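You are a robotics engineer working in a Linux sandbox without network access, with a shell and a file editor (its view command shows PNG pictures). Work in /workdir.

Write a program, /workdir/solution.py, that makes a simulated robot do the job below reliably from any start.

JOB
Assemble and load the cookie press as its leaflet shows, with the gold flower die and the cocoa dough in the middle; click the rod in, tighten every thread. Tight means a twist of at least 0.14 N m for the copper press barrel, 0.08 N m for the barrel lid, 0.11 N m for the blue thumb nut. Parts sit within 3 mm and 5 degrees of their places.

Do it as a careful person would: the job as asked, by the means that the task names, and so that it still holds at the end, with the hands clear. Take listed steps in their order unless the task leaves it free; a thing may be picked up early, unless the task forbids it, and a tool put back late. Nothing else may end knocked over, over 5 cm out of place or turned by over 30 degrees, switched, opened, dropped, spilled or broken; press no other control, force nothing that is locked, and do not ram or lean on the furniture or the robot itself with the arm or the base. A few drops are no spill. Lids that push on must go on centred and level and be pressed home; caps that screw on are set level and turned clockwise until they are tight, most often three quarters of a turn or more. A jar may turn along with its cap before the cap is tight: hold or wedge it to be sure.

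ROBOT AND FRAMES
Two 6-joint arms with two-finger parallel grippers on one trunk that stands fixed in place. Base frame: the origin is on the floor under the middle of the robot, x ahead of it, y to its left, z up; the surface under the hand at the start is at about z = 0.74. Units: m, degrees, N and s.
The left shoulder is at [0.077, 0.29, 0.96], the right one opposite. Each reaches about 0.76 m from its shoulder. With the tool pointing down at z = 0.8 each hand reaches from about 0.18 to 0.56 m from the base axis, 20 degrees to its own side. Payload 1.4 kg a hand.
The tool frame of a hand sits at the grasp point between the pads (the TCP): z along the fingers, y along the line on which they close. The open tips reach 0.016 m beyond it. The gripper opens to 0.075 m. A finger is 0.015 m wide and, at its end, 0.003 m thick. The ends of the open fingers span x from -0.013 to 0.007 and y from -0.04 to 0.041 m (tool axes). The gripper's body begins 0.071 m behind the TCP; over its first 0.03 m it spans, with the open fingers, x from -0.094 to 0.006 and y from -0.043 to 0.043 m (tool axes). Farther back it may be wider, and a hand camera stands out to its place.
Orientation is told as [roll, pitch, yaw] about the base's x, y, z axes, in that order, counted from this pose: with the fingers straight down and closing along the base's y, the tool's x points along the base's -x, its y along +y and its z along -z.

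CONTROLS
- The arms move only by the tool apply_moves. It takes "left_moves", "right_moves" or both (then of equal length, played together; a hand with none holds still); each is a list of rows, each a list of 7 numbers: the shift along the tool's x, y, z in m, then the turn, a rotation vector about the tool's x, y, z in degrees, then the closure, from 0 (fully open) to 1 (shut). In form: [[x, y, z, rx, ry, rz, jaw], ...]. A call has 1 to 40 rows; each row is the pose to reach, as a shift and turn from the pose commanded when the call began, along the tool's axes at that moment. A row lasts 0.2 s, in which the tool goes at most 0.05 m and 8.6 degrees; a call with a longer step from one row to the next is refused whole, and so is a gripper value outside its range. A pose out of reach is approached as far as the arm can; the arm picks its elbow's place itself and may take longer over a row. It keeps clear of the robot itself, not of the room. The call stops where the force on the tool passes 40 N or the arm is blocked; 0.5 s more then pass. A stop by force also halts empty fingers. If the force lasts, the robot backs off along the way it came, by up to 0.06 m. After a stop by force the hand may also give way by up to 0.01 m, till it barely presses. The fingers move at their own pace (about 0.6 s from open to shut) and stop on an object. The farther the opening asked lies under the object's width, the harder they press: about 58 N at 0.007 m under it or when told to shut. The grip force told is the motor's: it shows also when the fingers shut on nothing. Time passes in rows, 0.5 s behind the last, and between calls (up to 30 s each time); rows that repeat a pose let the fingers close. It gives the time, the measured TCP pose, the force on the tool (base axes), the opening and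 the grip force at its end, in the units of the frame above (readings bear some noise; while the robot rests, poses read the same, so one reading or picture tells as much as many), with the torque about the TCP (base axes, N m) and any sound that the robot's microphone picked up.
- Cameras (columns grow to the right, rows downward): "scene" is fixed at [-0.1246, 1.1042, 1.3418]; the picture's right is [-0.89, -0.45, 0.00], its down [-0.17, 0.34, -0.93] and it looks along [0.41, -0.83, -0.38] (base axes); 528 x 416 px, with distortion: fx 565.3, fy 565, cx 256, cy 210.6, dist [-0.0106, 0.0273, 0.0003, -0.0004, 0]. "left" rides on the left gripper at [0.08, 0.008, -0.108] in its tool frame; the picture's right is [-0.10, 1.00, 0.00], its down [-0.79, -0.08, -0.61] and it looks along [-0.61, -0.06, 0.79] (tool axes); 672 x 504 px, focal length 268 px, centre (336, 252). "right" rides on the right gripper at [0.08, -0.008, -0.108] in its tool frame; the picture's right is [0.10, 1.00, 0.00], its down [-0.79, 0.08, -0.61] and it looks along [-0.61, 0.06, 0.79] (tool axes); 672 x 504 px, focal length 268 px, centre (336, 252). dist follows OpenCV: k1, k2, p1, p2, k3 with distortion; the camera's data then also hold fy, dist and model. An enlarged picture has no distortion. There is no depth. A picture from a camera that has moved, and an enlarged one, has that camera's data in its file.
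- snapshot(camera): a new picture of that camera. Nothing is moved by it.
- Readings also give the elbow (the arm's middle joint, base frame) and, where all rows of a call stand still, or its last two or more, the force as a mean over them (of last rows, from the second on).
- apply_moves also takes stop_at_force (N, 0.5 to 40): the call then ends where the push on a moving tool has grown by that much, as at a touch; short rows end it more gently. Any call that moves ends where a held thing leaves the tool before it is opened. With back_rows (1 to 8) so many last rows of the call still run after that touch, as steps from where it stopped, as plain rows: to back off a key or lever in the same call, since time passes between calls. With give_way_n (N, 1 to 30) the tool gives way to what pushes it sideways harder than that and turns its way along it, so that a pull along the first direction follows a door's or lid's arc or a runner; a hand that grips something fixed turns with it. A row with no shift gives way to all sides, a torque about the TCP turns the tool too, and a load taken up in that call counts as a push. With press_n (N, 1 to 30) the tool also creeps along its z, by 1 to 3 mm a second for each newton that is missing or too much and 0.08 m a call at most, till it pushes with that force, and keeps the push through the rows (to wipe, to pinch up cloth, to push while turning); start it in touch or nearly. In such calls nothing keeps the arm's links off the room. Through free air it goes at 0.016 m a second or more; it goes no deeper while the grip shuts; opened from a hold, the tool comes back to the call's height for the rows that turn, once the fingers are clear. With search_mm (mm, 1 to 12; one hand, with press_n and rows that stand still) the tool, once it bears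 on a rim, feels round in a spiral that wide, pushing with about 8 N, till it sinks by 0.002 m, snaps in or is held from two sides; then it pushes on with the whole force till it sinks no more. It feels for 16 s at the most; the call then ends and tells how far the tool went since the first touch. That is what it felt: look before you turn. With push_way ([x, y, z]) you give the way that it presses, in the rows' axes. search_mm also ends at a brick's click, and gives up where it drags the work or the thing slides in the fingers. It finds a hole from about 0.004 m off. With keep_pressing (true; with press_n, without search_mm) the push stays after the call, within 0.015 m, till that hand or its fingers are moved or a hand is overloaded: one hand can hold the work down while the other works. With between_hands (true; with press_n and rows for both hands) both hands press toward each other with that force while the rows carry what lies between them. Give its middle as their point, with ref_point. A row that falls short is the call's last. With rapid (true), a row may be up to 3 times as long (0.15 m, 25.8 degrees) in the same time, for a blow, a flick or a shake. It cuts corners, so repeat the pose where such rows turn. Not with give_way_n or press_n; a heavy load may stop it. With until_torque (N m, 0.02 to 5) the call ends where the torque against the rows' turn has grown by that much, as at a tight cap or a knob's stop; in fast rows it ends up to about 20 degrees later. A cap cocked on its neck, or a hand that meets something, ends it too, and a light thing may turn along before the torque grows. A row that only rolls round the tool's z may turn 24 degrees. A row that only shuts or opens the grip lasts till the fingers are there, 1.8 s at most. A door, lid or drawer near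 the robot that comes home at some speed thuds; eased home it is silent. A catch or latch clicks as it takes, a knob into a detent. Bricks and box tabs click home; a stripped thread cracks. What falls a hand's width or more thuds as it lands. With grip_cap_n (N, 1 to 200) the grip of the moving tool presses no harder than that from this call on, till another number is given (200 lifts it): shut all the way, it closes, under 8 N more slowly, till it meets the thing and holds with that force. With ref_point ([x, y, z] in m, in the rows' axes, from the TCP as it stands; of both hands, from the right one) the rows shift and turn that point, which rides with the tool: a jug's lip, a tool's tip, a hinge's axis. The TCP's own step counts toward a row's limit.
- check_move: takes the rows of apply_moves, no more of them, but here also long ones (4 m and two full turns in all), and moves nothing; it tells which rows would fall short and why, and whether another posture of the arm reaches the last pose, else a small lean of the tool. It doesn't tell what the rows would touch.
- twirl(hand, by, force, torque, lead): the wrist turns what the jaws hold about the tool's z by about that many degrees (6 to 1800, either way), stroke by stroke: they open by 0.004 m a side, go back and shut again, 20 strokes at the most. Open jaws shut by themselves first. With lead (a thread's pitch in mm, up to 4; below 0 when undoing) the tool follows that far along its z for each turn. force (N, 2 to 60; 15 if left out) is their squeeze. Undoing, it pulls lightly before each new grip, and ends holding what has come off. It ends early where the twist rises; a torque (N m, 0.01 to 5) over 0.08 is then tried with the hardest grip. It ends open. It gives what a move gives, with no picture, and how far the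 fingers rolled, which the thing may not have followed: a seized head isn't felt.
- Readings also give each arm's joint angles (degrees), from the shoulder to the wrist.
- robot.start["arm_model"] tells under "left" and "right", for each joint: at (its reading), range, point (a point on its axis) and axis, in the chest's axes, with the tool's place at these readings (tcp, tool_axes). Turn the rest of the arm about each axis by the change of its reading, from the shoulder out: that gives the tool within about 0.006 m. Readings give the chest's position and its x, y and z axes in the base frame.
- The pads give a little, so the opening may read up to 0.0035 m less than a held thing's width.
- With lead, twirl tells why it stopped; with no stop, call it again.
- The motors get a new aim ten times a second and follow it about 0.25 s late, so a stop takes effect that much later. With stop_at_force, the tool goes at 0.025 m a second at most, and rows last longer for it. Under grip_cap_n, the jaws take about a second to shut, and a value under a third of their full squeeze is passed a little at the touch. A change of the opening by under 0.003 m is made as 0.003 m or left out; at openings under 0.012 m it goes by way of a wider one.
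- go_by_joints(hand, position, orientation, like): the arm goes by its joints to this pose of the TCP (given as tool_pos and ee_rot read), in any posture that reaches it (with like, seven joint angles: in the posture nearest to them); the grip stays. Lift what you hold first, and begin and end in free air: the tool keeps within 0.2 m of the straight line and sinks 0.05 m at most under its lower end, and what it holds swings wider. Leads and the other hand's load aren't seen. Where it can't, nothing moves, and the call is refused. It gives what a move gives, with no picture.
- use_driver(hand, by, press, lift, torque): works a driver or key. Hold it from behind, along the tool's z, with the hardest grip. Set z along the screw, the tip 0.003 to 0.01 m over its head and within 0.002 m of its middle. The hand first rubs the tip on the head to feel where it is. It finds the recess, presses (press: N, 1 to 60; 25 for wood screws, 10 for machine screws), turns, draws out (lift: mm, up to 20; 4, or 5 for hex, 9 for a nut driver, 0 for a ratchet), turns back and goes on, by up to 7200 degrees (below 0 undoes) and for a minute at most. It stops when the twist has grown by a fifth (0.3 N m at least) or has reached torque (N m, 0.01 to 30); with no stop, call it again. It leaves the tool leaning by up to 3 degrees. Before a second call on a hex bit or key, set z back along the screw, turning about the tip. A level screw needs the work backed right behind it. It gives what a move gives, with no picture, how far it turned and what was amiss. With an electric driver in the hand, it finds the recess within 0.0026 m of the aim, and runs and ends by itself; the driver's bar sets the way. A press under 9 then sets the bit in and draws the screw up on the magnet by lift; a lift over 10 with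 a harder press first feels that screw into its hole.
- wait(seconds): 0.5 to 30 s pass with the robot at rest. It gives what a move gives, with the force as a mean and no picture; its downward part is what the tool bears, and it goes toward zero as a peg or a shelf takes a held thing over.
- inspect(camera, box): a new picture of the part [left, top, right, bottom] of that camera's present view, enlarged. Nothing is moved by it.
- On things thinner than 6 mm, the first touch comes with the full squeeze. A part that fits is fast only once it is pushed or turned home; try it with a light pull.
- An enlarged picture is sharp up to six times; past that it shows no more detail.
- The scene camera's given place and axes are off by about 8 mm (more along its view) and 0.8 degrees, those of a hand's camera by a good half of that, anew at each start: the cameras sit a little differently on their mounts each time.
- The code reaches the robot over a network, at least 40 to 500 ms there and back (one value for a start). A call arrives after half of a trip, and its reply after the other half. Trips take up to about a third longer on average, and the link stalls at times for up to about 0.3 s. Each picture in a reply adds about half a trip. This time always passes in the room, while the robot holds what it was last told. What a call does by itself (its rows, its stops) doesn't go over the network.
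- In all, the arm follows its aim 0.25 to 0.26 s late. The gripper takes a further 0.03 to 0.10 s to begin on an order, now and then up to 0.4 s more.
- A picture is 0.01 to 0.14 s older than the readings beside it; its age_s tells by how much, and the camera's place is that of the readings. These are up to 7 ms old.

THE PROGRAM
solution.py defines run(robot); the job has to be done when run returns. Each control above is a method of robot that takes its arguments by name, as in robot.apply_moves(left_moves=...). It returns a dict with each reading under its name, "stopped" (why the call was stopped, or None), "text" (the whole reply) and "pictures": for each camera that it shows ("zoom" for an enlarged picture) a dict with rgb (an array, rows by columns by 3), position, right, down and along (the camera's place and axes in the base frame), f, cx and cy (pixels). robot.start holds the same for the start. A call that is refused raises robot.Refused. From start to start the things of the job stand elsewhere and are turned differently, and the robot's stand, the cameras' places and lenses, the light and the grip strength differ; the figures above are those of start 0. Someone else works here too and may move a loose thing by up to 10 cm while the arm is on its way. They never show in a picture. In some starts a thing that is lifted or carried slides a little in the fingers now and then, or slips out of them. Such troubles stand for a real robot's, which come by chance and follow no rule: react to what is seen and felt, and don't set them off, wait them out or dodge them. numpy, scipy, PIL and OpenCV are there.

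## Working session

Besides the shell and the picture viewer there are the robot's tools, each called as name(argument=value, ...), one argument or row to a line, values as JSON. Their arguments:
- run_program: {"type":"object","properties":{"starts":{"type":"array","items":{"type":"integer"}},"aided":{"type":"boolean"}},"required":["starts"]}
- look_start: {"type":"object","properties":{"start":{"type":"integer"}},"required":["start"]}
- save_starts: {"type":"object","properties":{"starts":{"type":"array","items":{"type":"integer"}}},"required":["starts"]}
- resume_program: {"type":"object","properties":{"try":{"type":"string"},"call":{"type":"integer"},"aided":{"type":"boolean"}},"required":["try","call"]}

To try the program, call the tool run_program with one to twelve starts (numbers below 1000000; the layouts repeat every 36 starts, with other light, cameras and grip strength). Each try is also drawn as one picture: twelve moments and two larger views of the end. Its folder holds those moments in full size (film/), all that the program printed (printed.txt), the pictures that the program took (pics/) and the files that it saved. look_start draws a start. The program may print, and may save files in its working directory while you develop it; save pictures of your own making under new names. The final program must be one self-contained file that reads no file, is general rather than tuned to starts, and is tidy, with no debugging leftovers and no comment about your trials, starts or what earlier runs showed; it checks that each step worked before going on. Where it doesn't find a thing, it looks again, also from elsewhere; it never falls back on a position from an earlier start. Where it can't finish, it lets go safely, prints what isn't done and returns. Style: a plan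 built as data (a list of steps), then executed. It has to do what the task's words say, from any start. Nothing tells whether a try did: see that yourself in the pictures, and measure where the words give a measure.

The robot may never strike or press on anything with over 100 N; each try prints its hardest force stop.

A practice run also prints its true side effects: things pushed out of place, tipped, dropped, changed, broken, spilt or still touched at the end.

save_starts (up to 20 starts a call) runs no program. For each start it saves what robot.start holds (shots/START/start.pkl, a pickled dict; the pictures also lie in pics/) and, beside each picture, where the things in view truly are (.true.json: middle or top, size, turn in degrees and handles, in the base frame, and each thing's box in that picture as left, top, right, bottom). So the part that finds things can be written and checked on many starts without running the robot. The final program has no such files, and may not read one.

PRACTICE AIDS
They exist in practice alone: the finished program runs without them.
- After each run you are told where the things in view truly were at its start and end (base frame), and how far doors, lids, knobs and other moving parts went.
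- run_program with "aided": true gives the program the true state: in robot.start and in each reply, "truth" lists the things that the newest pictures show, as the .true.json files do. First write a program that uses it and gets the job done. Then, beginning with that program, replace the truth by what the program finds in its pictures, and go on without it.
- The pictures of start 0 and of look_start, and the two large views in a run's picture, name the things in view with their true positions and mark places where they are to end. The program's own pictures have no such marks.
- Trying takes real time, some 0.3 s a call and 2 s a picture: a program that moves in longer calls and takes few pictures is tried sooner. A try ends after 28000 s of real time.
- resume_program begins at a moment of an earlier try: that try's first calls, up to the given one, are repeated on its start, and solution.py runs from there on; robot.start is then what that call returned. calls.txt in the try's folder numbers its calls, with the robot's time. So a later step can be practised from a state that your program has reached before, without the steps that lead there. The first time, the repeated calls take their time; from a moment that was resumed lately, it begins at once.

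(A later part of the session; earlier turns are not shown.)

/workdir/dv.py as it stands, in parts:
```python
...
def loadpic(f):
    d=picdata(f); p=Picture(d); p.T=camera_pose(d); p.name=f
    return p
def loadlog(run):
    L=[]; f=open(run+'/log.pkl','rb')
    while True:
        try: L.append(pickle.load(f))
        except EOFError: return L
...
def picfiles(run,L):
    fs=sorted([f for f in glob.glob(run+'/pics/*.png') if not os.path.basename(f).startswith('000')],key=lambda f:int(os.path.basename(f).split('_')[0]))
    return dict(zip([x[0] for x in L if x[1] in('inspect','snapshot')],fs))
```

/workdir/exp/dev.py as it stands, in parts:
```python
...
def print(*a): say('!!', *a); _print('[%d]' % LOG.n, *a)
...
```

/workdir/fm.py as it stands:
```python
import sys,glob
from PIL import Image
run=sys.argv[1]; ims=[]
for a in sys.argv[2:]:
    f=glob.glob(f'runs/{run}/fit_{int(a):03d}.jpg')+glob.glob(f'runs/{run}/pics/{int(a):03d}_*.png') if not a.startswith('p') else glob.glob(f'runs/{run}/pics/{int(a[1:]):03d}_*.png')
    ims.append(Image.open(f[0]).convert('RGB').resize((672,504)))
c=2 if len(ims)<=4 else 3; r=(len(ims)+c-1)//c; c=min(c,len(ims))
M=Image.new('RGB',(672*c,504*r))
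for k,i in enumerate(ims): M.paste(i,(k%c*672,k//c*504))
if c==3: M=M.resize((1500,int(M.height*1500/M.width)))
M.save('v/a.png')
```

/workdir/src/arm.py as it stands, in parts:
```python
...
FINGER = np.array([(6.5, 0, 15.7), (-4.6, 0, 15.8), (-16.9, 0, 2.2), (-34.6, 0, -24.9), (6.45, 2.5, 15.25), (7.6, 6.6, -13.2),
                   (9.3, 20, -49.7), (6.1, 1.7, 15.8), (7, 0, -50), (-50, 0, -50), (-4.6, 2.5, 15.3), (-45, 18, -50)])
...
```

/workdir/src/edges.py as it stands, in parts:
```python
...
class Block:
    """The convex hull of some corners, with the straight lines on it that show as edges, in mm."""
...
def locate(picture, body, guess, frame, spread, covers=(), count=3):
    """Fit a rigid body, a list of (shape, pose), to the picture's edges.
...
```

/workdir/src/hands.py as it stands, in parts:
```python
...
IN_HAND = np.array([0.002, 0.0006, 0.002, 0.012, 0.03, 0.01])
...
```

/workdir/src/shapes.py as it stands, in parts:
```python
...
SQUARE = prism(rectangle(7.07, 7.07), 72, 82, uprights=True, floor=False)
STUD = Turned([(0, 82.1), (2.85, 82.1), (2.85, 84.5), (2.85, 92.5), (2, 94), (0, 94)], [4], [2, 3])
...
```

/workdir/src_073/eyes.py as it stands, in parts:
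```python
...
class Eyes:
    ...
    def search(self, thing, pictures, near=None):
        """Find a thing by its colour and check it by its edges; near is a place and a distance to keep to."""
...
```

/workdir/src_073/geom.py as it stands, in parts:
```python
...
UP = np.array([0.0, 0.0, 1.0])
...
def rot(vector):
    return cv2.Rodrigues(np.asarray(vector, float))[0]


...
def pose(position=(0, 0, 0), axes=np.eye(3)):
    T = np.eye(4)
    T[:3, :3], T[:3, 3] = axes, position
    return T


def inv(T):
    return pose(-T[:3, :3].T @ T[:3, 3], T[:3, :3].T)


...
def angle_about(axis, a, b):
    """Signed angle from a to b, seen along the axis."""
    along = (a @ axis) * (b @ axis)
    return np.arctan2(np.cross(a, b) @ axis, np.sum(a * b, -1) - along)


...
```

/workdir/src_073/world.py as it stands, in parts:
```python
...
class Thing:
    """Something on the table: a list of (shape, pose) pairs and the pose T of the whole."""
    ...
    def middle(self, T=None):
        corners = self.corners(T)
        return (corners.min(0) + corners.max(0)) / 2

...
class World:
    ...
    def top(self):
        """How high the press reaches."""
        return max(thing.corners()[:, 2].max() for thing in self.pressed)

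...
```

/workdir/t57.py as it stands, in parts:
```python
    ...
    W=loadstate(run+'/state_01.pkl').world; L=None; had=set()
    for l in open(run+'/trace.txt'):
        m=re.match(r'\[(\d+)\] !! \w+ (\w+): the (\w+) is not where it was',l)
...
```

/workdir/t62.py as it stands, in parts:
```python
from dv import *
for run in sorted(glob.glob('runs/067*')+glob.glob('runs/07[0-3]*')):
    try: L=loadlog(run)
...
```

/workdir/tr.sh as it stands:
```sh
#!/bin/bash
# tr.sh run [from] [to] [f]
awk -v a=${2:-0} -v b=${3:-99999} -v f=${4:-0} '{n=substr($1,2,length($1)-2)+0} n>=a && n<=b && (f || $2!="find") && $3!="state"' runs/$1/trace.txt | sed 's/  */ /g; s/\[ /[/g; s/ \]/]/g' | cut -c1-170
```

```bash
cd /workdir && cat src/eyes.py src/planner.py
```

```text
SURVEY = {
    "left": [(2, 14, 76, 71, 101, -87), (60, -7, 109, 74, 119, -69), (13, 2, 91, 80, 92, -13), (12, 23, 65, 81, 83, -13),
             (38, -6, 85, 81, 98, 21), (-3, 8, 88, 77, 81, 34), (22, -10, 101, 81, 87, 39), (40, 11, 85, 80, 94, 73),
             (3, 20, 61, 80, 74, 83), (10, 46, 58, 76, 90, 55), (45, 45, 58, 76, 100, -40), (-11, 45, 60, 80, 75, -80)],
    "right": [(45, 1, 101, 51, 112, -82), (62, 8, 82, 64, 114, -80), (20, 11, 72, 78, 87, -47), (37, 20, 69, 76, 88, -16),
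              (41, 37, 41, 81, 76, 37), (34, 28, 60, 81, 66, 50), (39, 18, 76, 79, 80, 50), (13, 9, 88, 70, 60, 53),
              (58, 20, 66, 74, 90, 54), (35, 46, 58, 76, 90, 55), (57, 45, 58, 76, 100, -40), (22, 45, 60, 80, 75, -80)],
}
FROM_AFAR = np.array([0.003, 0.003, 0.0015, 0.01, 0.01, 0.12])
DIE_SEATS = [pose([x, 0, 0.02]) for x in (-0.08, 0, 0.08)]


class Eyes:
    """Finding the things on the table."""

    def __init__(self, world):
        self.world = world

    def look_round(self, arm, postures):
        pictures = []
        self.world.park(self.world.other(arm))
        for q in np.radians(postures):
            if not arm.held:
                arm.open_on_the_way(0.075)
            if self.world.clearance(arm, q[None])[0] > 0.03:
                self.world.travel(arm, arm.chain.forward(q))
                pictures.append(arm.picture())
        return pictures

    def landmark(self, thing, pictures):
        """Sightings of a thing in pictures whose poses are still some degrees off: those on which most of them agree."""
        found = []
        for picture in pictures:
            for T, score in patches([picture], LOOKS[thing.name], 2):
                way = T[:3, 3] - picture.T[:3, 3]
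                side = unit(np.cross(way, UP))
                thing.T = T
                fit = self.world.find(picture, thing, [0.004, 0.004, 0.06 * np.linalg.norm(way), 0.04, 0.04, 0.04],
                                      np.array([side, np.cross(unit(way), side), unit(way)]).T, count=2)
                if fit and fit.support > 0.55:
                    found.append((picture, fit, score * (fit.support - 0.5)))
        thing.T = None
        if not found:
            return []
        places = np.array([fit.T[:2, 3] for _, fit, _ in found])
        near = spatial.distance.cdist(places, places) < 0.045
        agreed = near[np.argmax(near @ [weight for _, _, weight in found])]
        thing.T = pose([*np.median(places[agreed], 0), TABLE])
        return [(picture, thing, apply(inv(picture.T), thing.middle(fit.T))) for (picture, fit, _), ok in zip(found, agreed) if ok]

    def fits(self, thing, T, pictures, count):
        """Fits of a thing, put at T, in the pictures that show that place best."""
        i, j = np.rint((T[:2, 3] - GRID[0, 0]) / CELL).astype(int).clip(8, np.array(GRID.shape[:2]) - 9)
        weights = [from_above(picture, 0.012)[1][i - 8:i + 9, j - 8:j + 9].min() for picture in pictures]
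        thing.T = T
        found = [(pictures[k], self.world.find(pictures[k], thing, FROM_AFAR, count=1))
                 for k in np.argsort(weights)[::-1][:count] if weights[k] > 0]
        return [(picture, fit) for picture, fit in found if fit]

    def weigh(self, thing, guess, pictures):
        """How well the edges bear out a thing near a guessed pose, and the pose that they agree on."""
        found = [fit for _, fit in self.fits(thing, guess, pictures, 5)]
        if not found:
            return 0.0, guess
        turn = np.median([rotvec(fit.T[:3, :3] @ guess[:3, :3].T)[2] for fit in found])
        shift = np.median([thing.middle(fit.T) for fit in found], 0) - thing.middle(guess)
        return np.mean([fit.merit for fit in found]), shifted(turned(guess, turn * UP, thing.middle(guess)), shift * [1, 1, 0])

    def search(self, thing, pictures, near=None):
        """Find a thing by its colour and check it by its edges; near is a place and a distance to keep to."""
        look, before = LOOKS[thing.name], thing.T
        taken = [other for other in self.world.standing() if other is not thing and other.name not in BEDS.get(thing.name, ())
                 and not (thing.name == "foot" and other in self.world.pressed)]
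        best = look.least, None
        for T, score in patches(pictures, look, 10, near):
            if any(other.distance(T[:3, 3] + look.height * UP) < 0.004 for other in taken):
                continue
            T = shifted(T, self.world.ground(thing, T[:3, 3]) * UP)
            tries = [self.weigh(thing, T @ lie, pictures) for lie in look.lies]
            tries.append(self.weigh(thing, max(tries, key=first)[1], pictures))
            best = max(best, *[(merit + 0.2 * score, T) for merit, T in tries], key=first)
            if best[0] > 0.88:
                break
        thing.T = before
        if best[1] is not None:
            self.world.move(thing, best[1])
        return best[1] is not None

    def look_for(self, thing):
        """Find a thing again, from those postures first that look at where it was."""
        last, pictures = thing.middle(), []

        def askance(arm, posture):
            seen = apply(inv(arm.chain.forward(np.radians(posture)) @ arm.mount), last)
            return np.linalg.norm(seen[:2]) / max(seen[2], 0.01) + 4 * np.linalg.norm(seen)

        views = {arm: sorted(SURVEY[arm.side], key=lambda posture: askance(arm, posture)) for arm in self.world.arms}
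        nearer, farther = sorted(views, key=lambda arm: (bool(arm.held), askance(arm, views[arm][0])))
        for arm, postures, near in ((nearer, views[nearer][:4], (last, 0.14)), (nearer, views[nearer][4:], (last, 0.25)),
                                    (farther, views[farther], None)):
            pictures += self.look_round(arm, postures)
            if pictures and self.search(thing, pictures, near):
                return True
        return False

    def take_stock(self, pictures):
        """Calibrate the arms and find everything in the pictures. Gives the names of what is missing."""
        world = self.world
        world.things = [Thing(name) for name in ("foot", "lid", "nut")]
        sightings = [sighting for thing in world.things for sighting in self.landmark(thing, pictures)]
        if len(sightings) < 8:
            return ["foot"]
        world.calibrate(sightings, pictures)
        world.things, missing = [], []
        for name in ("die holder", "plate", "cocoa", "honey", "honey", "foot", "lid", "nut", "barrel", "rod holder", "handle", "piston"):
            thing = Thing(name)
            if name == "die holder":
                thing.body += [(DIE, seat) for seat in DIE_SEATS]
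            bed = [other for other in world.things if other.name in BEDS.get(name, ())]
            if not self.search(thing, pictures, (bed[0].T[:3, 3], 0.075) if bed else None):
                missing.append(name)
                continue
            world.things.append(thing)
            if name == "die holder":
                self.sort_dies(thing, pictures)
            if name == "rod holder":
                world.things.append(Thing("rod", shifted(thing.T, 0.008 * UP)))
        marks = [thing for thing in world.things if thing.name not in ("rod", "barrel", "plate", "die holder")]
        world.calibrate([(picture, thing, apply(inv(picture.T), thing.middle(fit.T))) for thing in marks
                         for picture, fit in self.fits(thing, thing.T, pictures, 24) if fit.support > 0.55], pictures)
        for thing in world.things:
            if thing.name in ("barrel", "plate", "die holder"):
                self.search(thing, pictures, (thing.middle(), 0.03))
        if not missing:
            world.named("rod").T[:2, 3] = world.named("rod holder").T[:2, 3]
        self.map_table(pictures)
        return missing

    def sort_dies(self, holder, pictures):
        gold = colour_map(pictures, LOOKS["die"].height, LOOKS["die"].colour)[0]
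        seats = [holder.T @ seat for seat in DIE_SEATS]
        seats.sort(key=lambda T: -gold[np.linalg.norm(GRID - T[:2, 3], axis=-1) < 0.02].mean())
        holder.body = holder.body[:1]
        self.world.things += [Thing(name, T) for name, T in zip(("die", "other die", "other die"), seats)]

    def map_table(self, pictures):
        """The table's outline, and blocks for whatever else stands on it: a large one is the leaflet, leaning back."""
        share, weight = colour_map(pictures, 0.0, bare)
        free = cv2.morphologyEx(np.uint8(share > 0.5), cv2.MORPH_OPEN, np.ones((5, 5)))
        labels, _ = ndimage.label(free)
        top = labels == np.argmax(np.bincount(labels[labels > 0]))
        self.world.table = spatial.ConvexHull(GRID[top]).equations
        known = np.zeros(top.shape, np.uint8)
        for thing in self.world.things:
            cv2.fillConvexPoly(known, cv2.convexHull(np.int32((thing.corners()[:, :2] - GRID[0, 0]) / CELL)[:, ::-1].copy()), 1)
        rest = (share < 0.3) & (weight > 0.05) & (self.world.inside(GRID) > 0.006) & (cv2.dilate(known, np.ones((7, 7))) == 0)
        labels, count = ndimage.label(cv2.morphologyEx(np.uint8(rest), cv2.MORPH_OPEN, np.ones((9, 9))))
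        for cells in (GRID[labels == k + 1] for k in range(count)):
            plan = cells[spatial.ConvexHull(cells).vertices] * 1000
            height = 265 if np.ptp(cells[:, 1]) > 0.25 and len(cells) * CELL ** 2 > 0.025 else 45
            corners = np.vstack([np.c_[plan, np.zeros(len(plan))], np.c_[plan + [0.55 * height, 0], np.full(len(plan), height)]])
            self.world.things.append(Thing("clutter", pose(TABLE * UP), [Block(corners)]))


SHAFT_HOLDS = np.array([pose(0.158 * UP, hand_axes(yaw, -lean)) @ pose([0, 0, -0.008]) for yaw in range(0, 360, 10) for lean in (86, 92)])


def azimuth(way):
    return math.degrees(math.atan2(way[1], way[0]))


class Move:
    """One way to carry a part: the arm, the part's pose as it is taken, the grasp, and the pose that it is brought to."""

    def __init__(self, cost, arm=None, start=None, grasp=None, end=None):
        self.cost, self.arm, self.start, self.grasp, self.end = cost, arm, start, grasp, end


class Planner:
    """Chooses arms, grasps and places."""

    def __init__(self, world):
        self.world = world
        self.site = None

    def awkwardness(self, arm, tools, rise, width, ignore=()):
        """A cost for each tool pose; infinite where it, or the pose that much above it, is out of the question."""
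        flat = tools.reshape(-1, 4, 4)
        both = np.stack([flat, flat + pose(rise * UP) - np.eye(4)])
        q, room = arm.chain.solve(both)
        room = room.min(0)
        sight = np.linspace(PAD, arm.mount[:3, 3], 8)[1:5]
        cost = np.full(len(flat), np.inf)
        fit = np.flatnonzero((room > 0.05) & (flat[:, 2, 2] < 0.1))
        if len(fit):
            clear = self.world.clearance(arm, q[:, fit], width, ignore=ignore, alone=True).min(0)
            lean = np.degrees(np.arccos(-flat[fit, 2, 2].clip(-1, 1)))
            camera = (both[1, fit] @ arm.mount)[:, 0, 3]
            farther = both[1, fit]
            farther[:, :2, 3] += 0.01 * unit(farther[:, :2, 3] - arm.base[:2])
            points = np.einsum("kij,nj->kni", flat[fit, :3, :3], sight) + flat[fit, None, :3, 3]
            blind = np.any([other.distance(points).min(1) < 0.003 for other in self.world.standing() if other not in ignore], 0)
            cost[fit] = np.where(clear > 0.003, (lean / 20) ** 2 + 0.02 / np.maximum(clear, 0.001) + 0.15 / room[fit]
                                 + 0.3 * q[0, fit, 5] ** 2 + 0.7 * (q[0, fit, 4] - math.pi / 2) ** 2
                                 + 100 * np.maximum(0.18 - camera, 0) + 3 * blind + 6 * (arm.chain.solve(farther)[1] < 0.03), np.inf)
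        return cost.reshape(tools.shape[:-2])

    def handling(self, arm, thing, T):
        """For each of the part's grasps: the cost of holding it at T, and the turn of T about its own axis that is best for that."""
        part = PARTS[thing.name]
        poses = T @ part.turns
        ignore = [thing] + (self.world.pressed if self.world.on_press(thing.middle(T)) else [])
        cost = self.awkwardness(arm, poses @ part.grasps[:, None], part.rise, opening_for(thing), ignore) + part.askew / 10
        return cost.min(1), poses[np.arange(len(poses)), cost.argmin(1)]

    def fitting(self, arm, thing, ends):
        """For each of the part's grasps: the cost of putting it into the press, and the best of the poses at its entry."""
        part = PARTS[thing.name]
        rise = max(self.world.top() - ends[0, 2, 3], 0) + 0.012
        cost = self.awkwardness(arm, ends @ part.grasps[:, None], rise, part.opening, [thing] + self.world.pressed)
        cost[~part.fit] = np.inf
        return cost.min(1), ends[cost.argmin(1)]

    def best_move(self, thing, starts, ends):
        """The cheapest pairing of what handling or fitting gave for each arm."""
        moves = [Move(here[k] + there[k], arm, start[k], grasp, end[k])
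                 for arm, (here, start), (there, end) in zip(self.world.arms, starts, ends)
                 for k, grasp in enumerate(PARTS[thing.name].grasps)]
        return min(moves, key=lambda move: move.cost)

    def each_arm(self, method, *arguments):
        return [method(arm, *arguments) for arm in self.world.arms]

    def free_spots(self, thing, obstacles, margin, spacing):
        points = GRID[::spacing, ::spacing].reshape(-1, 2)
        points = np.c_[points, np.full(len(points), TABLE + 0.003)]
        room = np.min([other.distance(points) for other in obstacles if other is not thing], 0)
        return points[(self.world.inside(points) > margin + 0.015) & (room > margin)] - 0.003 * UP

    def lies(self, thing, worker):
        """Poses on free spots of the table, handy for the working arm, in which a part can be left."""
        half = {"barrel": 0.03, "handle": 0.03}.get(thing.name, thing.body[0][0].radius)
        spots = self.free_spots(thing, self.world.standing(), half + 0.018, 6)
        spots = spots[np.linalg.norm(spots - self.site, axis=1) > 0.09 + half]
        far = [np.linalg.norm(spots - arm.base, axis=1) for arm in (worker, self.world.other(worker))]
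        order, chosen = np.argsort(np.abs(far[0] - 0.4) + np.maximum(far[1] - 0.48, 0) * 0.5), []
        for spot in spots[order]:
            if len(chosen) < 14 and all(np.linalg.norm(spot - other) > 0.035 for other in chosen):
                chosen.append(spot)
        if thing.name not in ("barrel", "handle"):
            return [pose(spot) for spot in chosen]
        flat = LOOKS[thing.name].lies[0]
        found = [T @ flat for spot in chosen for T in spun(pose(spot), azimuth(worker.base - spot) + np.arange(-90, 91, 30))]
        others = [other for other in self.world.standing() if other is not thing]
        return [T for T in found if min(other.distance(thing.corners(T)).min() for other in others) > 0.012
                and self.world.inside(thing.corners(T)).min() > 0.025]

    def detour(self, thing, worker, ends):
        """The best move to a free spot from which the part can then be brought to the ends; its cost counts both legs."""
        starts, best = self.each_arm(self.handling, thing, thing.T), Move(np.inf)
        for lie in self.lies(thing, worker):
            there = self.each_arm(self.handling, thing, lie)
            move = self.best_move(thing, starts, there)
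            move.cost = 3.5 + 0.3 * move.cost + self.best_move(thing, there, ends).cost
            best = min(best, move, key=lambda move: move.cost)
        return best

    def sweep(self, arm, thing, point, other=None):
        """The widest range of yaws, clockwise, through which a hand can turn a part at a point.

        other gives the joint angles of the other arm if it is near."""
        yaws = azimuth(point - arm.base) + np.arange(140, -141, -5)
        q, room = arm.chain.solve(spun(pose(point), yaws) @ THREADS[thing.name].grasp)
        width = PARTS[thing.name].opening
        ignore = [thing] + [near for near in self.world.standing() if np.linalg.norm((near.middle() - point)[:2]) < 0.03]
        good = (room > 0.12) & (self.world.clearance(arm, q, width, ignore=ignore, alone=True) > 0.012)
        if other is not None:
            good &= self.world.apart(arm, q, width, other) > 0.012
        runs, count = ndimage.label(good)
        return yaws[runs == np.argmax(np.bincount(runs[good]))] if count else yaws[:0]

    def hold(self, worker, point, handle=None, margin=0.002):
        """The cost and the pose of the best hold that the other hand can take of the rod while the nut is screwed on.

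        The fingers pass under the handle only from its side; handle is its yaw, if that is settled."""
        holder, nut = self.world.other(worker), self.world.named("nut")
        tools = pose(point) @ SHAFT_HOLDS
        q, room = holder.chain.solve(np.stack([tools @ pose([0, 0, -back]) for back in (0, 0.02, 0.06)]))
        gone = [thing for thing in self.world.things if thing.name in PARTS]
        best = np.inf, None
        for k in np.flatnonzero(room.min(0) > 0.03 + 3 * margin):
            askew = 0 if handle is None else abs(wrap(azimuth(tools[k, :3, 2]) - handle + 90, 180))
            clear = self.world.clearance(holder, q[:, k], PARTS["rod"].opening, ignore=gone, alone=True).min()
            strokes = self.sweep(worker, nut, point + PARTS["nut"].rest * UP, q[0, k]) if clear > margin and askew < 30 else []
            if len(strokes) > 10:
                cost = 80 / len(strokes) + 0.15 / room[:, k].min() + 0.01 / clear + 0.7 * (q[0, k, 4] - math.pi / 2) ** 2
                best = min(best, (cost + (askew / 18) ** 2, tools[k]), key=first)
        return best

    def reach(self, thing, worker, parts, site=None):
        """The cost of taking a part when its turn comes: with those before it gone, and the press at the site if one is given.

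        The rod cannot be put down on the way, so the same hand has to get it into the press."""
        world, now = self.world, self.world.things
        world.things = [other for other in now if other.name != "foot" and other not in parts[:parts.index(thing)]]
        if site is not None:
            world.things.append(Thing("press", pose(site), [FOOT] if thing.name in ("die", "barrel") else WHOLE_PRESS))
        costs = []
        for arm in world.arms:
            cost = self.handling(arm, thing, thing.T)[0]
            if thing.name == "rod" and site is not None:
                ends = pose(site + PARTS["rod"].entry * UP) @ TURNS @ PARTS["rod"].grasps[:, None]
                cost = cost + self.awkwardness(arm, ends, 0.02, 0.02, world.things[-1:]).min(1) - 4 * (arm is not worker)
            costs.append(cost.min() + 4 * (arm is not worker))
        world.things = now
        return min(*costs, np.inf if thing.name == "rod" and site is not None else 60)

    def choose_site(self):
        """Where the press is built, by which arm, and the parts that have to be cleared away from there first."""
        world = self.world
        foot = world.named("foot")
        parts = [thing for name in list(PARTS)[1:] for thing in world.things if thing.name == name]
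        loose = [thing for thing in parts if thing.name in ("barrel", "piston", "lid", "handle", "nut")]
        spots = self.free_spots(foot, [thing for thing in world.things if thing not in loose], 0.052, 4)
        crowd = sum(np.clip((0.1 - thing.distance(spots + 0.005 * UP)) / 0.03, 0, 1.5) for thing in loose)
        ranked = []
        for worker in world.arms:
            far = [np.linalg.norm((spots - arm.base)[:, :2], axis=1) for arm in (worker, world.other(worker))]
            cost = ((far[0] - 0.3) / 0.035) ** 2 + (np.maximum(0.54 - far[1], 0) / 0.03) ** 2 + (np.maximum(far[1] - 0.68, 0) / 0.03) ** 2
            cost += np.maximum(0.3 - spots[:, 0], 0) / 0.03 + np.maximum(0.08 - world.inside(spots), 0) / 0.02
            ranked += [(own + crowding, own, worker, spot) for own, crowding, spot in zip(cost, crowd, spots) if own < 12]
        unhindered = {(thing, arm): self.reach(thing, arm, parts) for thing in parts for arm in {entry[2] for entry in ranked}}
        best, tried = (np.inf,), []
        for _, cost, worker, spot in sorted(ranked, key=first):
            if len(tried) >= 14 and np.isfinite(best[0]) or any(np.linalg.norm(spot - other) < 0.02 for other in tried):
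                continue
            tried.append(spot)
            cost += self.hold(worker, spot, margin=0.01)[0]
            cost += 0.3 * self.awkwardness(worker, spun(pose(spot), SPINS) @ PARTS["foot"].grasps[1], 0.03, 0.073, loose + [foot]).min()
            in_the_way = []
            for thing in parts if np.isfinite(cost) else []:
                reach = self.reach(thing, worker, parts, spot)
                if thing in loose and (reach > unhindered[thing, worker] + 5 or thing.distance(spot + 0.005 * UP) < 0.062):
                    in_the_way.append(thing)
                cost += 0.4 * (unhindered[thing, worker] + 6 if thing in in_the_way else reach)
            best = min(best, (cost, spot, worker, in_the_way), key=first)
        if not np.isfinite(best[0]):
            raise Trouble("there is no room to build the press")
        self.site = best[1]
        return best[2:]


def opening_for(thing):
    return 0.06 if thing.name == "handle" else PARTS[thing.name].opening
```

```bash
cd /workdir && cat > t63.py <<'E'
from dv import *
for run in sorted(glob.glob('runs/067*')+glob.glob('runs/07[0-3]*')):
    try: L=loadlog(run)
    except Exception as e: continue
    finds=[x[3] for x in L if x[1]=='note' and x[2]=='find' and x[3]['name']=='rod']
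    ks=[k for k,d in enumerate(finds) if abs(d['spread'][1]-0.0006)<1e-9]
    if not ks: continue
    F=picfiles(run,L); true=finds[ks[0]-1]['T']; first_=finds[ks[0]]
    turn=pose(axes=rot(UP*angle_about(UP,first_['guess'][:3,0],true[:3,0])))
    line=[]
    for k in ks[:(8 if 'start28' in run else 4)]:
        d=finds[k]; p=loadpic(F[d['n']]); back=inv(d['C']); rod=Thing('rod')
        covers=[(Block(FINGER*[1,s,1]),back@d['tool']@pose([0,s*d['width']/2,0])) for s in (-1,1)]
        def go(g,c): return locate(p,rod.body,back@g,back@pose(rod.middle(g),d['tool'][:3,:3]),IN_HAND,covers,c)
        f0=go(d['guess']@turn,3)
        s='%d w%.1f %.2f'%(d['n'],d['width']*1000,f0.support if f0 else 0)
        if not f0 or f0.support<0.7:
            t0=time.time()
            fs=[(go(d['guess']@turn@pose(-dz/1000*UP,rot(UP*math.radians(a))),2),a) for dz in range(0,43,6) for a in range(0,90,15)]
            fs=sorted([x for x in fs if x[0]],key=lambda x:-x[0].merit)
            s+=' ['+' '.join('%.2f@%.0f/%d'%(f.merit,-(inv(d['guess'])@d['C']@f.T)[2,3]*1000,a) for f,a in fs[:4])+' %.1fs]'%(time.time()-t0)
        line.append(s)
    print(run[5:].replace('start',''),' | '.join(line))
E
python3 t63.py
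cat > t64.py <<'E'
from dv import *
import collections
R=collections.defaultdict(list)
import re
for run in sorted(glob.glob('runs/067*')+glob.glob('runs/07[0-3]*')):
    try: T=open(run+'/trace.txt').read().splitlines()
    except: continue
    for k,l in enumerate(T):
        m=re.search(r'find press sup ([\d.]+) seen (\d+)',l)
        if m:
            nm=re.search(r'sight (\w+)',T[k+1]); R[nm.group(1) if nm else '?'].append((float(m.group(1)),int(m.group(2)),run[5:].replace('start','')))
for k,v in R.items():
    s=np.array([x[0] for x in v]); print(k,len(v),np.percentile(s,[0,5,25,50,75]),'seen',np.percentile([x[1] for x in v],[0,50,100]),[x for x in v if x[0]<0.36])
E
python3 t64.py
```

```text
067_1 442 w9.0 0.88 | 444 w9.0 0.88 | 449 w9.0 0.87
067_3 369 w9.0 0.76 | 371 w9.0 0.78 | 376 w9.0 0.78 | 387 w9.0 0.79
067_5 410 w9.0 0.87 | 412 w9.0 0.78 | 417 w9.0 0.72
067_6 367 w9.0 0.79 | 369 w9.0 0.80 | 373 w9.0 0.80 | 387 w9.0 0.80
070_10 384 w8.8 0.73 | 386 w8.8 0.72 | 390 w8.8 0.71
070_7 347 w8.8 0.81 | 349 w8.8 0.77 | 353 w8.8 0.74
071_10 367 w8.8 0.74 | 369 w8.8 0.72 | 374 w8.8 0.75
071_11 339 w8.9 0.90 | 341 w8.9 0.86 | 345 w8.9 0.86
071_12 361 w9.0 0.79 | 363 w9.0 0.79 | 368 w9.0 0.74
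071_13 341 w9.0 0.82 | 343 w9.0 0.83 | 347 w9.0 0.80
071_15 334 w8.9 0.91 | 336 w8.9 0.89 | 340 w8.9 0.90
071_8 415 w8.9 0.80 | 417 w8.9 0.75 | 421 w8.9 0.74
071_9 416 w9.0 0.88 | 418 w9.0 0.91 | 423 w9.0 0.89
072_11 345 w8.9 0.88 | 347 w8.9 0.89 | 352 w8.9 0.84
072_16 353 w9.0 0.95 | 355 w9.0 0.86 | 360 w9.0 0.82
072_17 390 w9.0 0.84 | 392 w9.0 0.81 | 396 w9.0 0.81
072_18 478 w8.8 0.74 | 480 w8.7 0.79 | 485 w8.7 0.73
072_19 419 w9.0 0.79 | 421 w9.0 0.63 [0.63@0/75 0.62@0/30 0.62@0/45 0.62@0/60 1.7s] | 425 w9.0 0.67 [0.67@0/0 0.66@0/15 0.65@0/60 0.65@0/30 1.7s]
072_21 436 w8.9 0.77 | 438 w8.9 0.77 | 442 w8.9 0.78 | 455 w8.9 0.76
073_24 378 w8.8 0.88 | 380 w8.8 0.91 | 384 w8.8 0.86 | 389 w8.8 0.87
073_25 388 w8.8 0.77 | 390 w8.8 0.77 | 394 w8.8 0.72 | 399 w8.8 0.72
073_26 469 w8.9 0.76 | 471 w8.9 0.78 | 475 w8.9 0.76 | 478 w8.9 0.76
073_27 423 w8.7 0.91 | 425 w8.7 0.88 | 430 w8.7 0.85 | 433 w8.7 0.85
073_28 377 w8.1 0.65 [0.91@28/0 0.90@27/0 0.88@28/15 0.87@27/15 1.8s] | 379 w5.9 0.68 [0.80@24/60 0.79@16/45 0.79@16/60 0.78@13/45 1.8s] | 385 w5.9 0.68 [0.74@7/60 0.74@7/45 0.72@5/30 0.70@5/45 1.7s] | 394 w5.9 0.66 [0.69@-3/45 0.69@-1/60 0.69@-3/30 0.67@22/60 1.6s] | 397 w5.9 0.72
073_29 403 w9.0 0.88 | 405 w9.0 0.76 | 409 w9.0 0.75 | 412 w9.0 0.75
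073_30 365 w8.6 0.93 | 367 w8.6 0.90 | 372 w8.6 0.92 | 376 w8.6 0.92
die 29 [0.71 0.71 0.81 0.83 0.85] seen [297. 316. 364.] []
barrel 32 [0.4  0.42 0.51 0.59 0.66] seen [248. 317. 453.] []
honey 33 [0.77 0.78 0.85 0.88 0.9 ] seen [245. 283. 439.] []
cocoa 14 [0.81 0.83 0.87 0.92 0.93] seen [270. 408. 420.] []
piston 18 [0.76 0.77 0.87 0.9  0.92] seen [280. 357. 497.] []
rod 20 [0.09 0.09 0.76 0.8  0.83] seen [135.  407.5 442. ] [(0.09, 415, '073_28'), (0.09, 410, '073_28')]
lid 16 [0.71 0.72 0.77 0.79 0.81] seen [439. 495. 545.] []
handle 16 [0.73 0.74 0.78 0.8  0.83] seen [436. 516. 689.] []
nut 39 [0.41 0.43 0.61 0.74 0.8 ] seen [156. 183. 282.] []
```

```bash
cd /workdir && python3 fm.py runs/073_start28 377 379 385 394 && ./tr.sh runs/073_start28 368 400 1 | cut -c1-170
```

```text
Traceback (most recent call last):
  File "/workdir/fm.py", line 6, in <module>
    ims.append(Image.open(f[0]).convert('RGB').resize((672,504)))
                          ~^^^
IndexError: list index out of range
```

View /workdir/v/a.png

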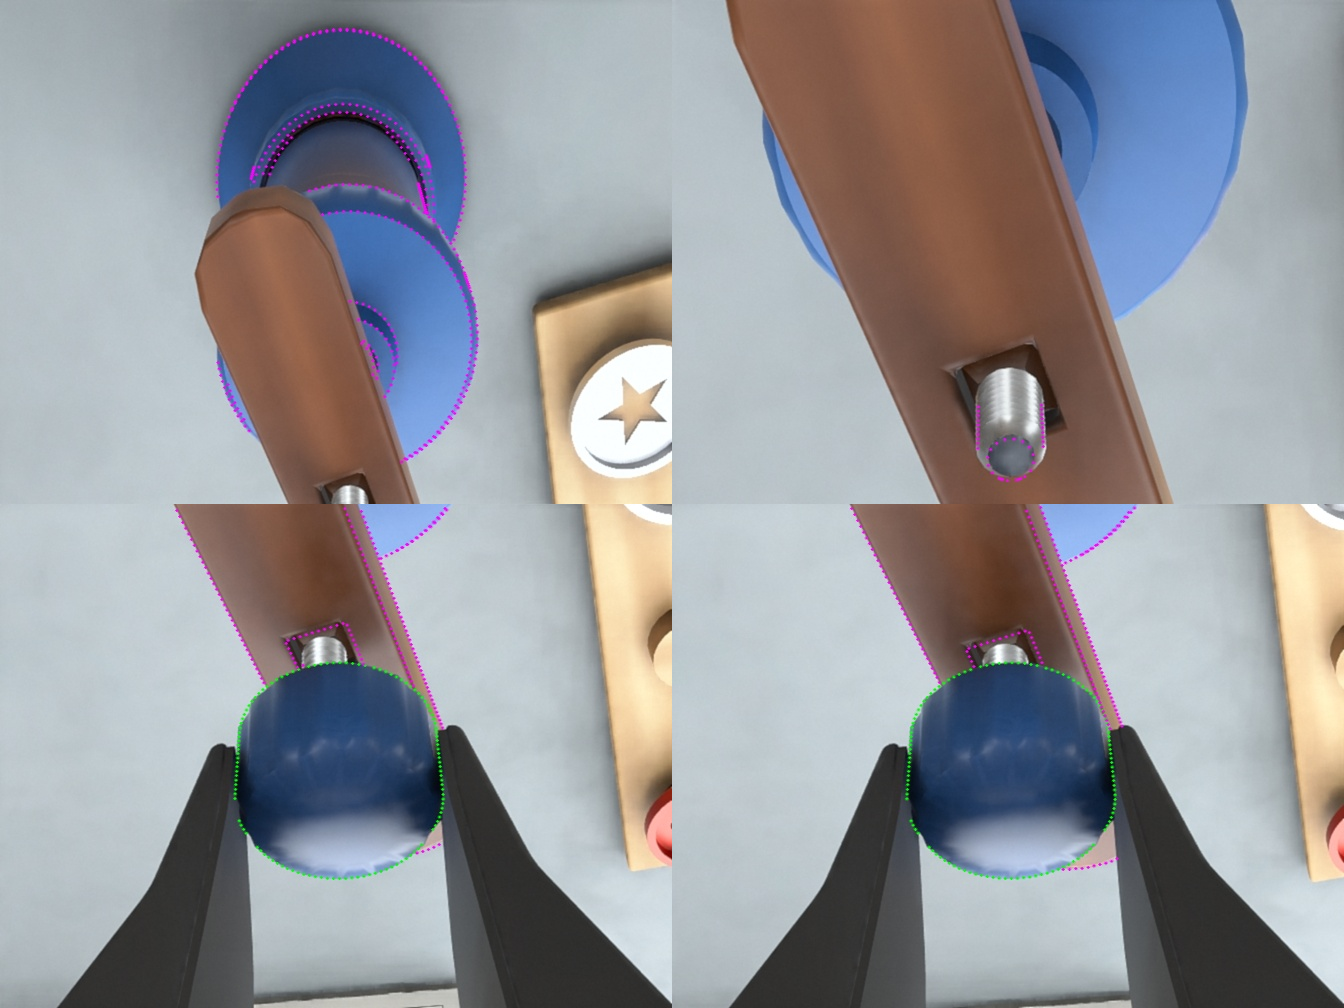

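```bash
cd /workdir && cat fm.py tr.sh; ls runs/073_start28/fit_3[6-9]*; python3 fm.py 073_start28 377 379 385 394; ./tr.sh 073_start28 368 400 1 | cut -c1-170
```

```text
import sys,glob
from PIL import Image
run=sys.argv[1]; ims=[]
for a in sys.argv[2:]:
    f=glob.glob(f'runs/{run}/fit_{int(a):03d}.jpg')+glob.glob(f'runs/{run}/pics/{int(a):03d}_*.png') if not a.startswith('p') else glob.glob(f'runs/{run}/pics/{int(a[1:]):03d}_*.png')
    ims.append(Image.open(f[0]).convert('RGB').resize((672,504)))
c=2 if len(ims)<=4 else 3; r=(len(ims)+c-1)//c; c=min(c,len(ims))
M=Image.new('RGB',(672*c,504*r))
for k,i in enumerate(ims): M.paste(i,(k%c*672,k//c*504))
if c==3: M=M.resize((1500,int(M.height*1500/M.width)))
M.save('v/a.png')
#!/bin/bash
# tr.sh run [from] [to] [f]
awk -v a=${2:-0} -v b=${3:-99999} -v f=${4:-0} '{n=substr($1,2,length($1)-2)+0} n>=a && n<=b && (f || $2!="find") && $3!="state"' runs/$1/trace.txt | sed 's/  */ /g; s/\[ /[/g; s/ \]/]/g' | cut -c1-170
runs/073_start28/fit_366.jpg
runs/073_start28/fit_367.jpg
runs/073_start28/fit_369.jpg
runs/073_start28/fit_372.jpg
runs/073_start28/fit_377.jpg
runs/073_start28/fit_379.jpg
runs/073_start28/fit_380.jpg
runs/073_start28/fit_381.jpg
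runs/073_start28/fit_382.jpg
runs/073_start28/fit_385.jpg
runs/073_start28/fit_394.jpg
runs/073_start28/fit_397.jpg
[369] find rod sup 0.95 seen 168 shift [1.56 -2.08 2.31] turn [-0.2 0.09 -0.01]
[372] find rod sup 0.90 seen 165 shift [0.99 -0.02 -0.35] turn [-0.02 0.01 -0.07]
[377] find rod sup 0.61 seen 170 shift [-0.53 0.27 -4.78] turn [0.27 0.39 0.07]
[377] take rod left cost 5.3 lean 27 w 8.1 f 55.9 grip err [1.89 0.23 7.44] [0.12 -0.99 0.01]
[379] find rod sup 0.71 seen 132 shift [2.26 -0.57 -0.53] turn [0.91 0.05 0.17]
[380] find foot sup 0.49 seen 451 shift [-4.02 3.36 -0.07] turn [-0.17 -0.36 0.]
[381] find foot sup 0.57 seen 447 shift [-5.1 3.46 1.8] turn [-0.24 -0.27 0.]
[382] find piston sup 0.80 seen 261 shift [1.04 -0.15 0.66] turn [-0.75 -2.45 3.66]
[385] find rod sup 0.75 seen 143 shift [2.44 -0.66 -4.92] turn [0.52 -0.27 0.11]
[385] find press sup 0.41 seen 135 shift [-0.84 -4.49 0.45] turn [0.01 0. 0.]
[385] sight rod shift [0. 0. 0.] at [19.37 -0.56 142.67]
[394] find rod sup 0.70 seen 139 shift [-0.1 0.01 0.67] turn [-0.81 -2.34 0.02]
[394] find press sup 0.09 seen 415 shift [-1.83 -0.64 -0.16] turn [0. -0. 0.]
[394] sight rod shift [0. 0. 0.] at [-0.49 0.55 139.04]
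[397] find rod sup 0.78 seen 135 shift [-0.8 0.31 1.55] turn [-1. -2.33 -0.]
[397] find press sup 0.09 seen 410 shift [-2.37 -0.48 -0.29] turn [0. -0. 0.]
[397] sight rod shift [0. 0. 0.] at [-0.63 0.44 140.31]
```

View /workdir/v/a.png

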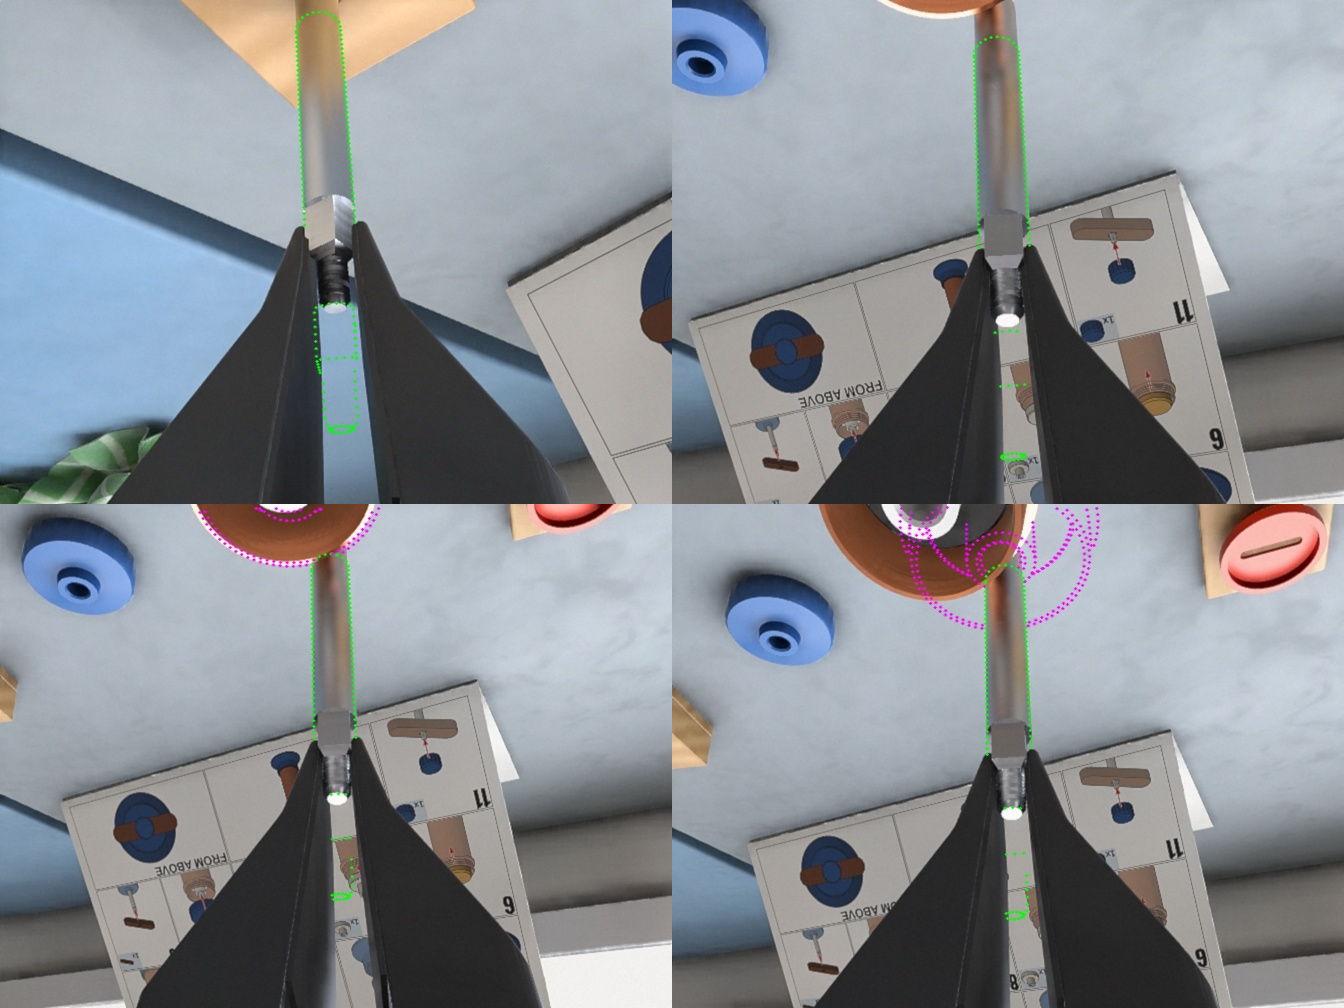

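```bash
cd /workdir && cat > t65.py <<'E'
from dv import *
for run in sorted(glob.glob('runs/067*')+glob.glob('runs/07[0-3]*')):
    try: L=loadlog(run)
    except Exception as e: continue
    finds=[x[3] for x in L if x[1]=='note' and x[2]=='find' and x[3]['name']=='rod']
    ks=[k for k,d in enumerate(finds) if abs(d['spread'][1]-0.0006)<1e-9]
    if not ks: continue
    F=picfiles(run,L); true=finds[ks[0]-1]['T']; first_=finds[ks[0]]
    turn=pose(axes=rot(UP*angle_about(UP,first_['guess'][:3,0],true[:3,0])))
    line=[]
    for k in ks[:(8 if 'start28' in run else 3)]:
        d=finds[k]; p=loadpic(F[d['n']]); back=inv(d['C']); top=Thing('rod',None,[SQUARE,STUD])
        covers=[(Block(FINGER*[1,s,1]),back@d['tool']@pose([0,s*d['width']/2,0])) for s in (-1,1)]
        def go(g,c): return locate(p,top.body,back@g,back@pose(top.middle(g),d['tool'][:3,:3]),IN_HAND*[1,1,1,.3,.3,1],covers,c)
        g0=d['T']@turn
        f0=go(g0,3)
        s='%d w%.1f %.2f/%.0f'%(d['n'],d['width']*1000,f0.support if f0 else 0,f0.seen*1000 if f0 else 0)
        fs=[(go(g0@pose(-dz/1000*UP,rot(UP*math.radians(a))),2),a) for dz in range(12,43,6) for a in range(0,90,15)]
        fs=sorted([x for x in fs if x[0]],key=lambda x:-x[0].merit)
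        s+=' ['+' '.join('%.2f/%.0f@%.0f'%(f.merit,f.seen*1000,-(inv(g0)@d['C']@f.T)[2,3]*1000) for f,a in fs[:(4 if 'start28' in run else 1)])+']'
        line.append(s)
    print(run[5:].replace('start',''),' | '.join(line))
E
python3 t65.py
```

```text
067_1 442 w9.0 0.87/41 [0.57/45@10] | 444 w9.0 0.80/44 [0.57/46@10] | 449 w9.0 0.80/39 [0.57/47@10]
067_3 369 w9.0 0.53/35 [0.52/62@36] | 371 w9.0 0.52/36 [0.45/63@37] | 376 w9.0 0.55/36 [0.48/45@23]
067_5 410 w9.0 0.66/38 [0.51/50@34] | 412 w9.0 0.58/38 [0.41/59@36] | 417 w9.0 0.55/38 [0.44/58@35]
067_6 367 w9.0 0.66/40 [0.50/58@35] | 369 w9.0 0.56/40 [0.46/63@30] | 373 w9.0 0.60/40 [0.46/64@41]
070_10 384 w8.8 0.49/41 [0.48/52@23] | 386 w8.8 0.43/42 [0.36/48@23] | 390 w8.8 0.46/47 [0.42/73@33]
070_7 347 w8.8 0.41/30 [0.51/49@22] | 349 w8.8 0.37/29 [0.40/35@10] | 353 w8.8 0.39/29 [0.46/39@10]
071_10 367 w8.8 0.45/40 [0.50/55@23] | 369 w8.8 0.51/42 [0.34/70@42] | 374 w8.8 0.53/42 [0.42/70@31]
071_11 339 w8.9 0.79/43 [0.62/41@10] | 341 w8.9 0.74/36 [0.57/42@10] | 345 w8.9 0.77/36 [0.56/59@41]
071_12 361 w9.0 0.47/39 [0.43/57@37] | 363 w9.0 0.52/37 [0.41/59@25] | 368 w9.0 0.52/39 [0.41/62@29]
071_13 341 w9.0 0.79/61 [0.55/51@10] | 343 w9.0 0.73/61 [0.45/44@10] | 347 w9.0 0.73/60 [0.38/49@11]
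071_15 334 w8.9 0.88/62 [0.58/43@9] | 336 w8.9 0.86/63 [0.60/44@10] | 340 w8.9 0.88/63 [0.56/65@43]
071_8 415 w8.9 0.55/43 [0.48/60@34] | 417 w8.9 0.49/44 [0.49/69@41] | 421 w8.9 0.51/44 [0.51/67@40]
071_9 416 w9.0 0.86/65 [0.62/52@9] | 418 w9.0 0.87/65 [0.56/49@10] | 423 w9.0 0.88/65 [0.62/46@10]
072_11 345 w8.9 0.80/39 [0.60/41@11] | 347 w8.9 0.81/39 [0.57/42@10] | 352 w8.9 0.82/42 [0.56/41@10]
072_16 353 w9.0 0.93/46 [0.48/42@10] | 355 w9.0 0.83/42 [0.48/42@10] | 360 w9.0 0.83/42 [0.47/42@10]
072_17 390 w9.0 0.59/41 [0.55/54@32] | 392 w9.0 0.64/41 [0.46/51@10] | 396 w9.0 0.66/41 [0.45/61@35]
072_18 478 w8.8 0.42/30 [0.44/48@23] | 480 w8.7 0.43/31 [0.48/48@22] | 485 w8.7 0.43/31 [0.50/48@23]
072_19 419 w9.0 0.46/34 [0.49/44@23] | 421 w9.0 0.54/31 [0.42/41@10] | 425 w9.0 0.52/34 [0.43/40@10]
072_21 436 w8.9 0.53/32 [0.53/39@22] | 438 w8.9 0.55/32 [0.48/38@22] | 442 w8.9 0.71/32 [0.50/35@22]
073_24 378 w8.8 0.78/47 [0.53/47@11] | 380 w8.8 0.90/47 [0.47/57@40] | 384 w8.8 0.90/43 [0.57/47@9]
073_25 388 w8.8 0.51/46 [0.48/61@31] | 390 w8.8 0.52/47 [0.39/68@46] | 394 w8.8 0.55/50 [0.40/62@22]
073_26 469 w8.9 0.52/31 [0.58/36@10] | 471 w8.9 0.44/30 [0.48/38@10] | 475 w8.9 0.50/30 [0.45/38@10]
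073_27 423 w8.7 0.89/36 [0.58/46@25] | 425 w8.7 0.86/35 [0.56/47@26] | 430 w8.7 0.82/36 [0.54/46@29]
073_28 377 w8.1 0.16/40 [0.86/50@23 0.83/50@23 0.79/50@23 0.73/48@23] | 379 w5.9 0.54/21 [0.76/47@24 0.71/41@26 0.62/30@14 0.62/30@13] | 385 w5.9 0.40/28 [0.68/45@20 0.65/42@21 0.61/29@12 0.60/31@13] | 394 w5.9 0.50/24 [0.74/44@20 0.74/38@21 0.62/39@24 0.57/44@23] | 397 w5.9 0.39/28 [0.75/43@21 0.75/46@21 0.66/42@24 0.56/62@31]
073_29 403 w9.0 0.81/61 [0.54/62@23] | 405 w9.0 0.80/61 [0.49/50@8] | 409 w9.0 0.80/61 [0.58/46@11]
073_30 365 w8.6 0.87/35 [0.59/52@21] | 367 w8.6 0.87/34 [0.53/52@24] | 372 w8.6 0.89/34 [0.58/40@12]
```

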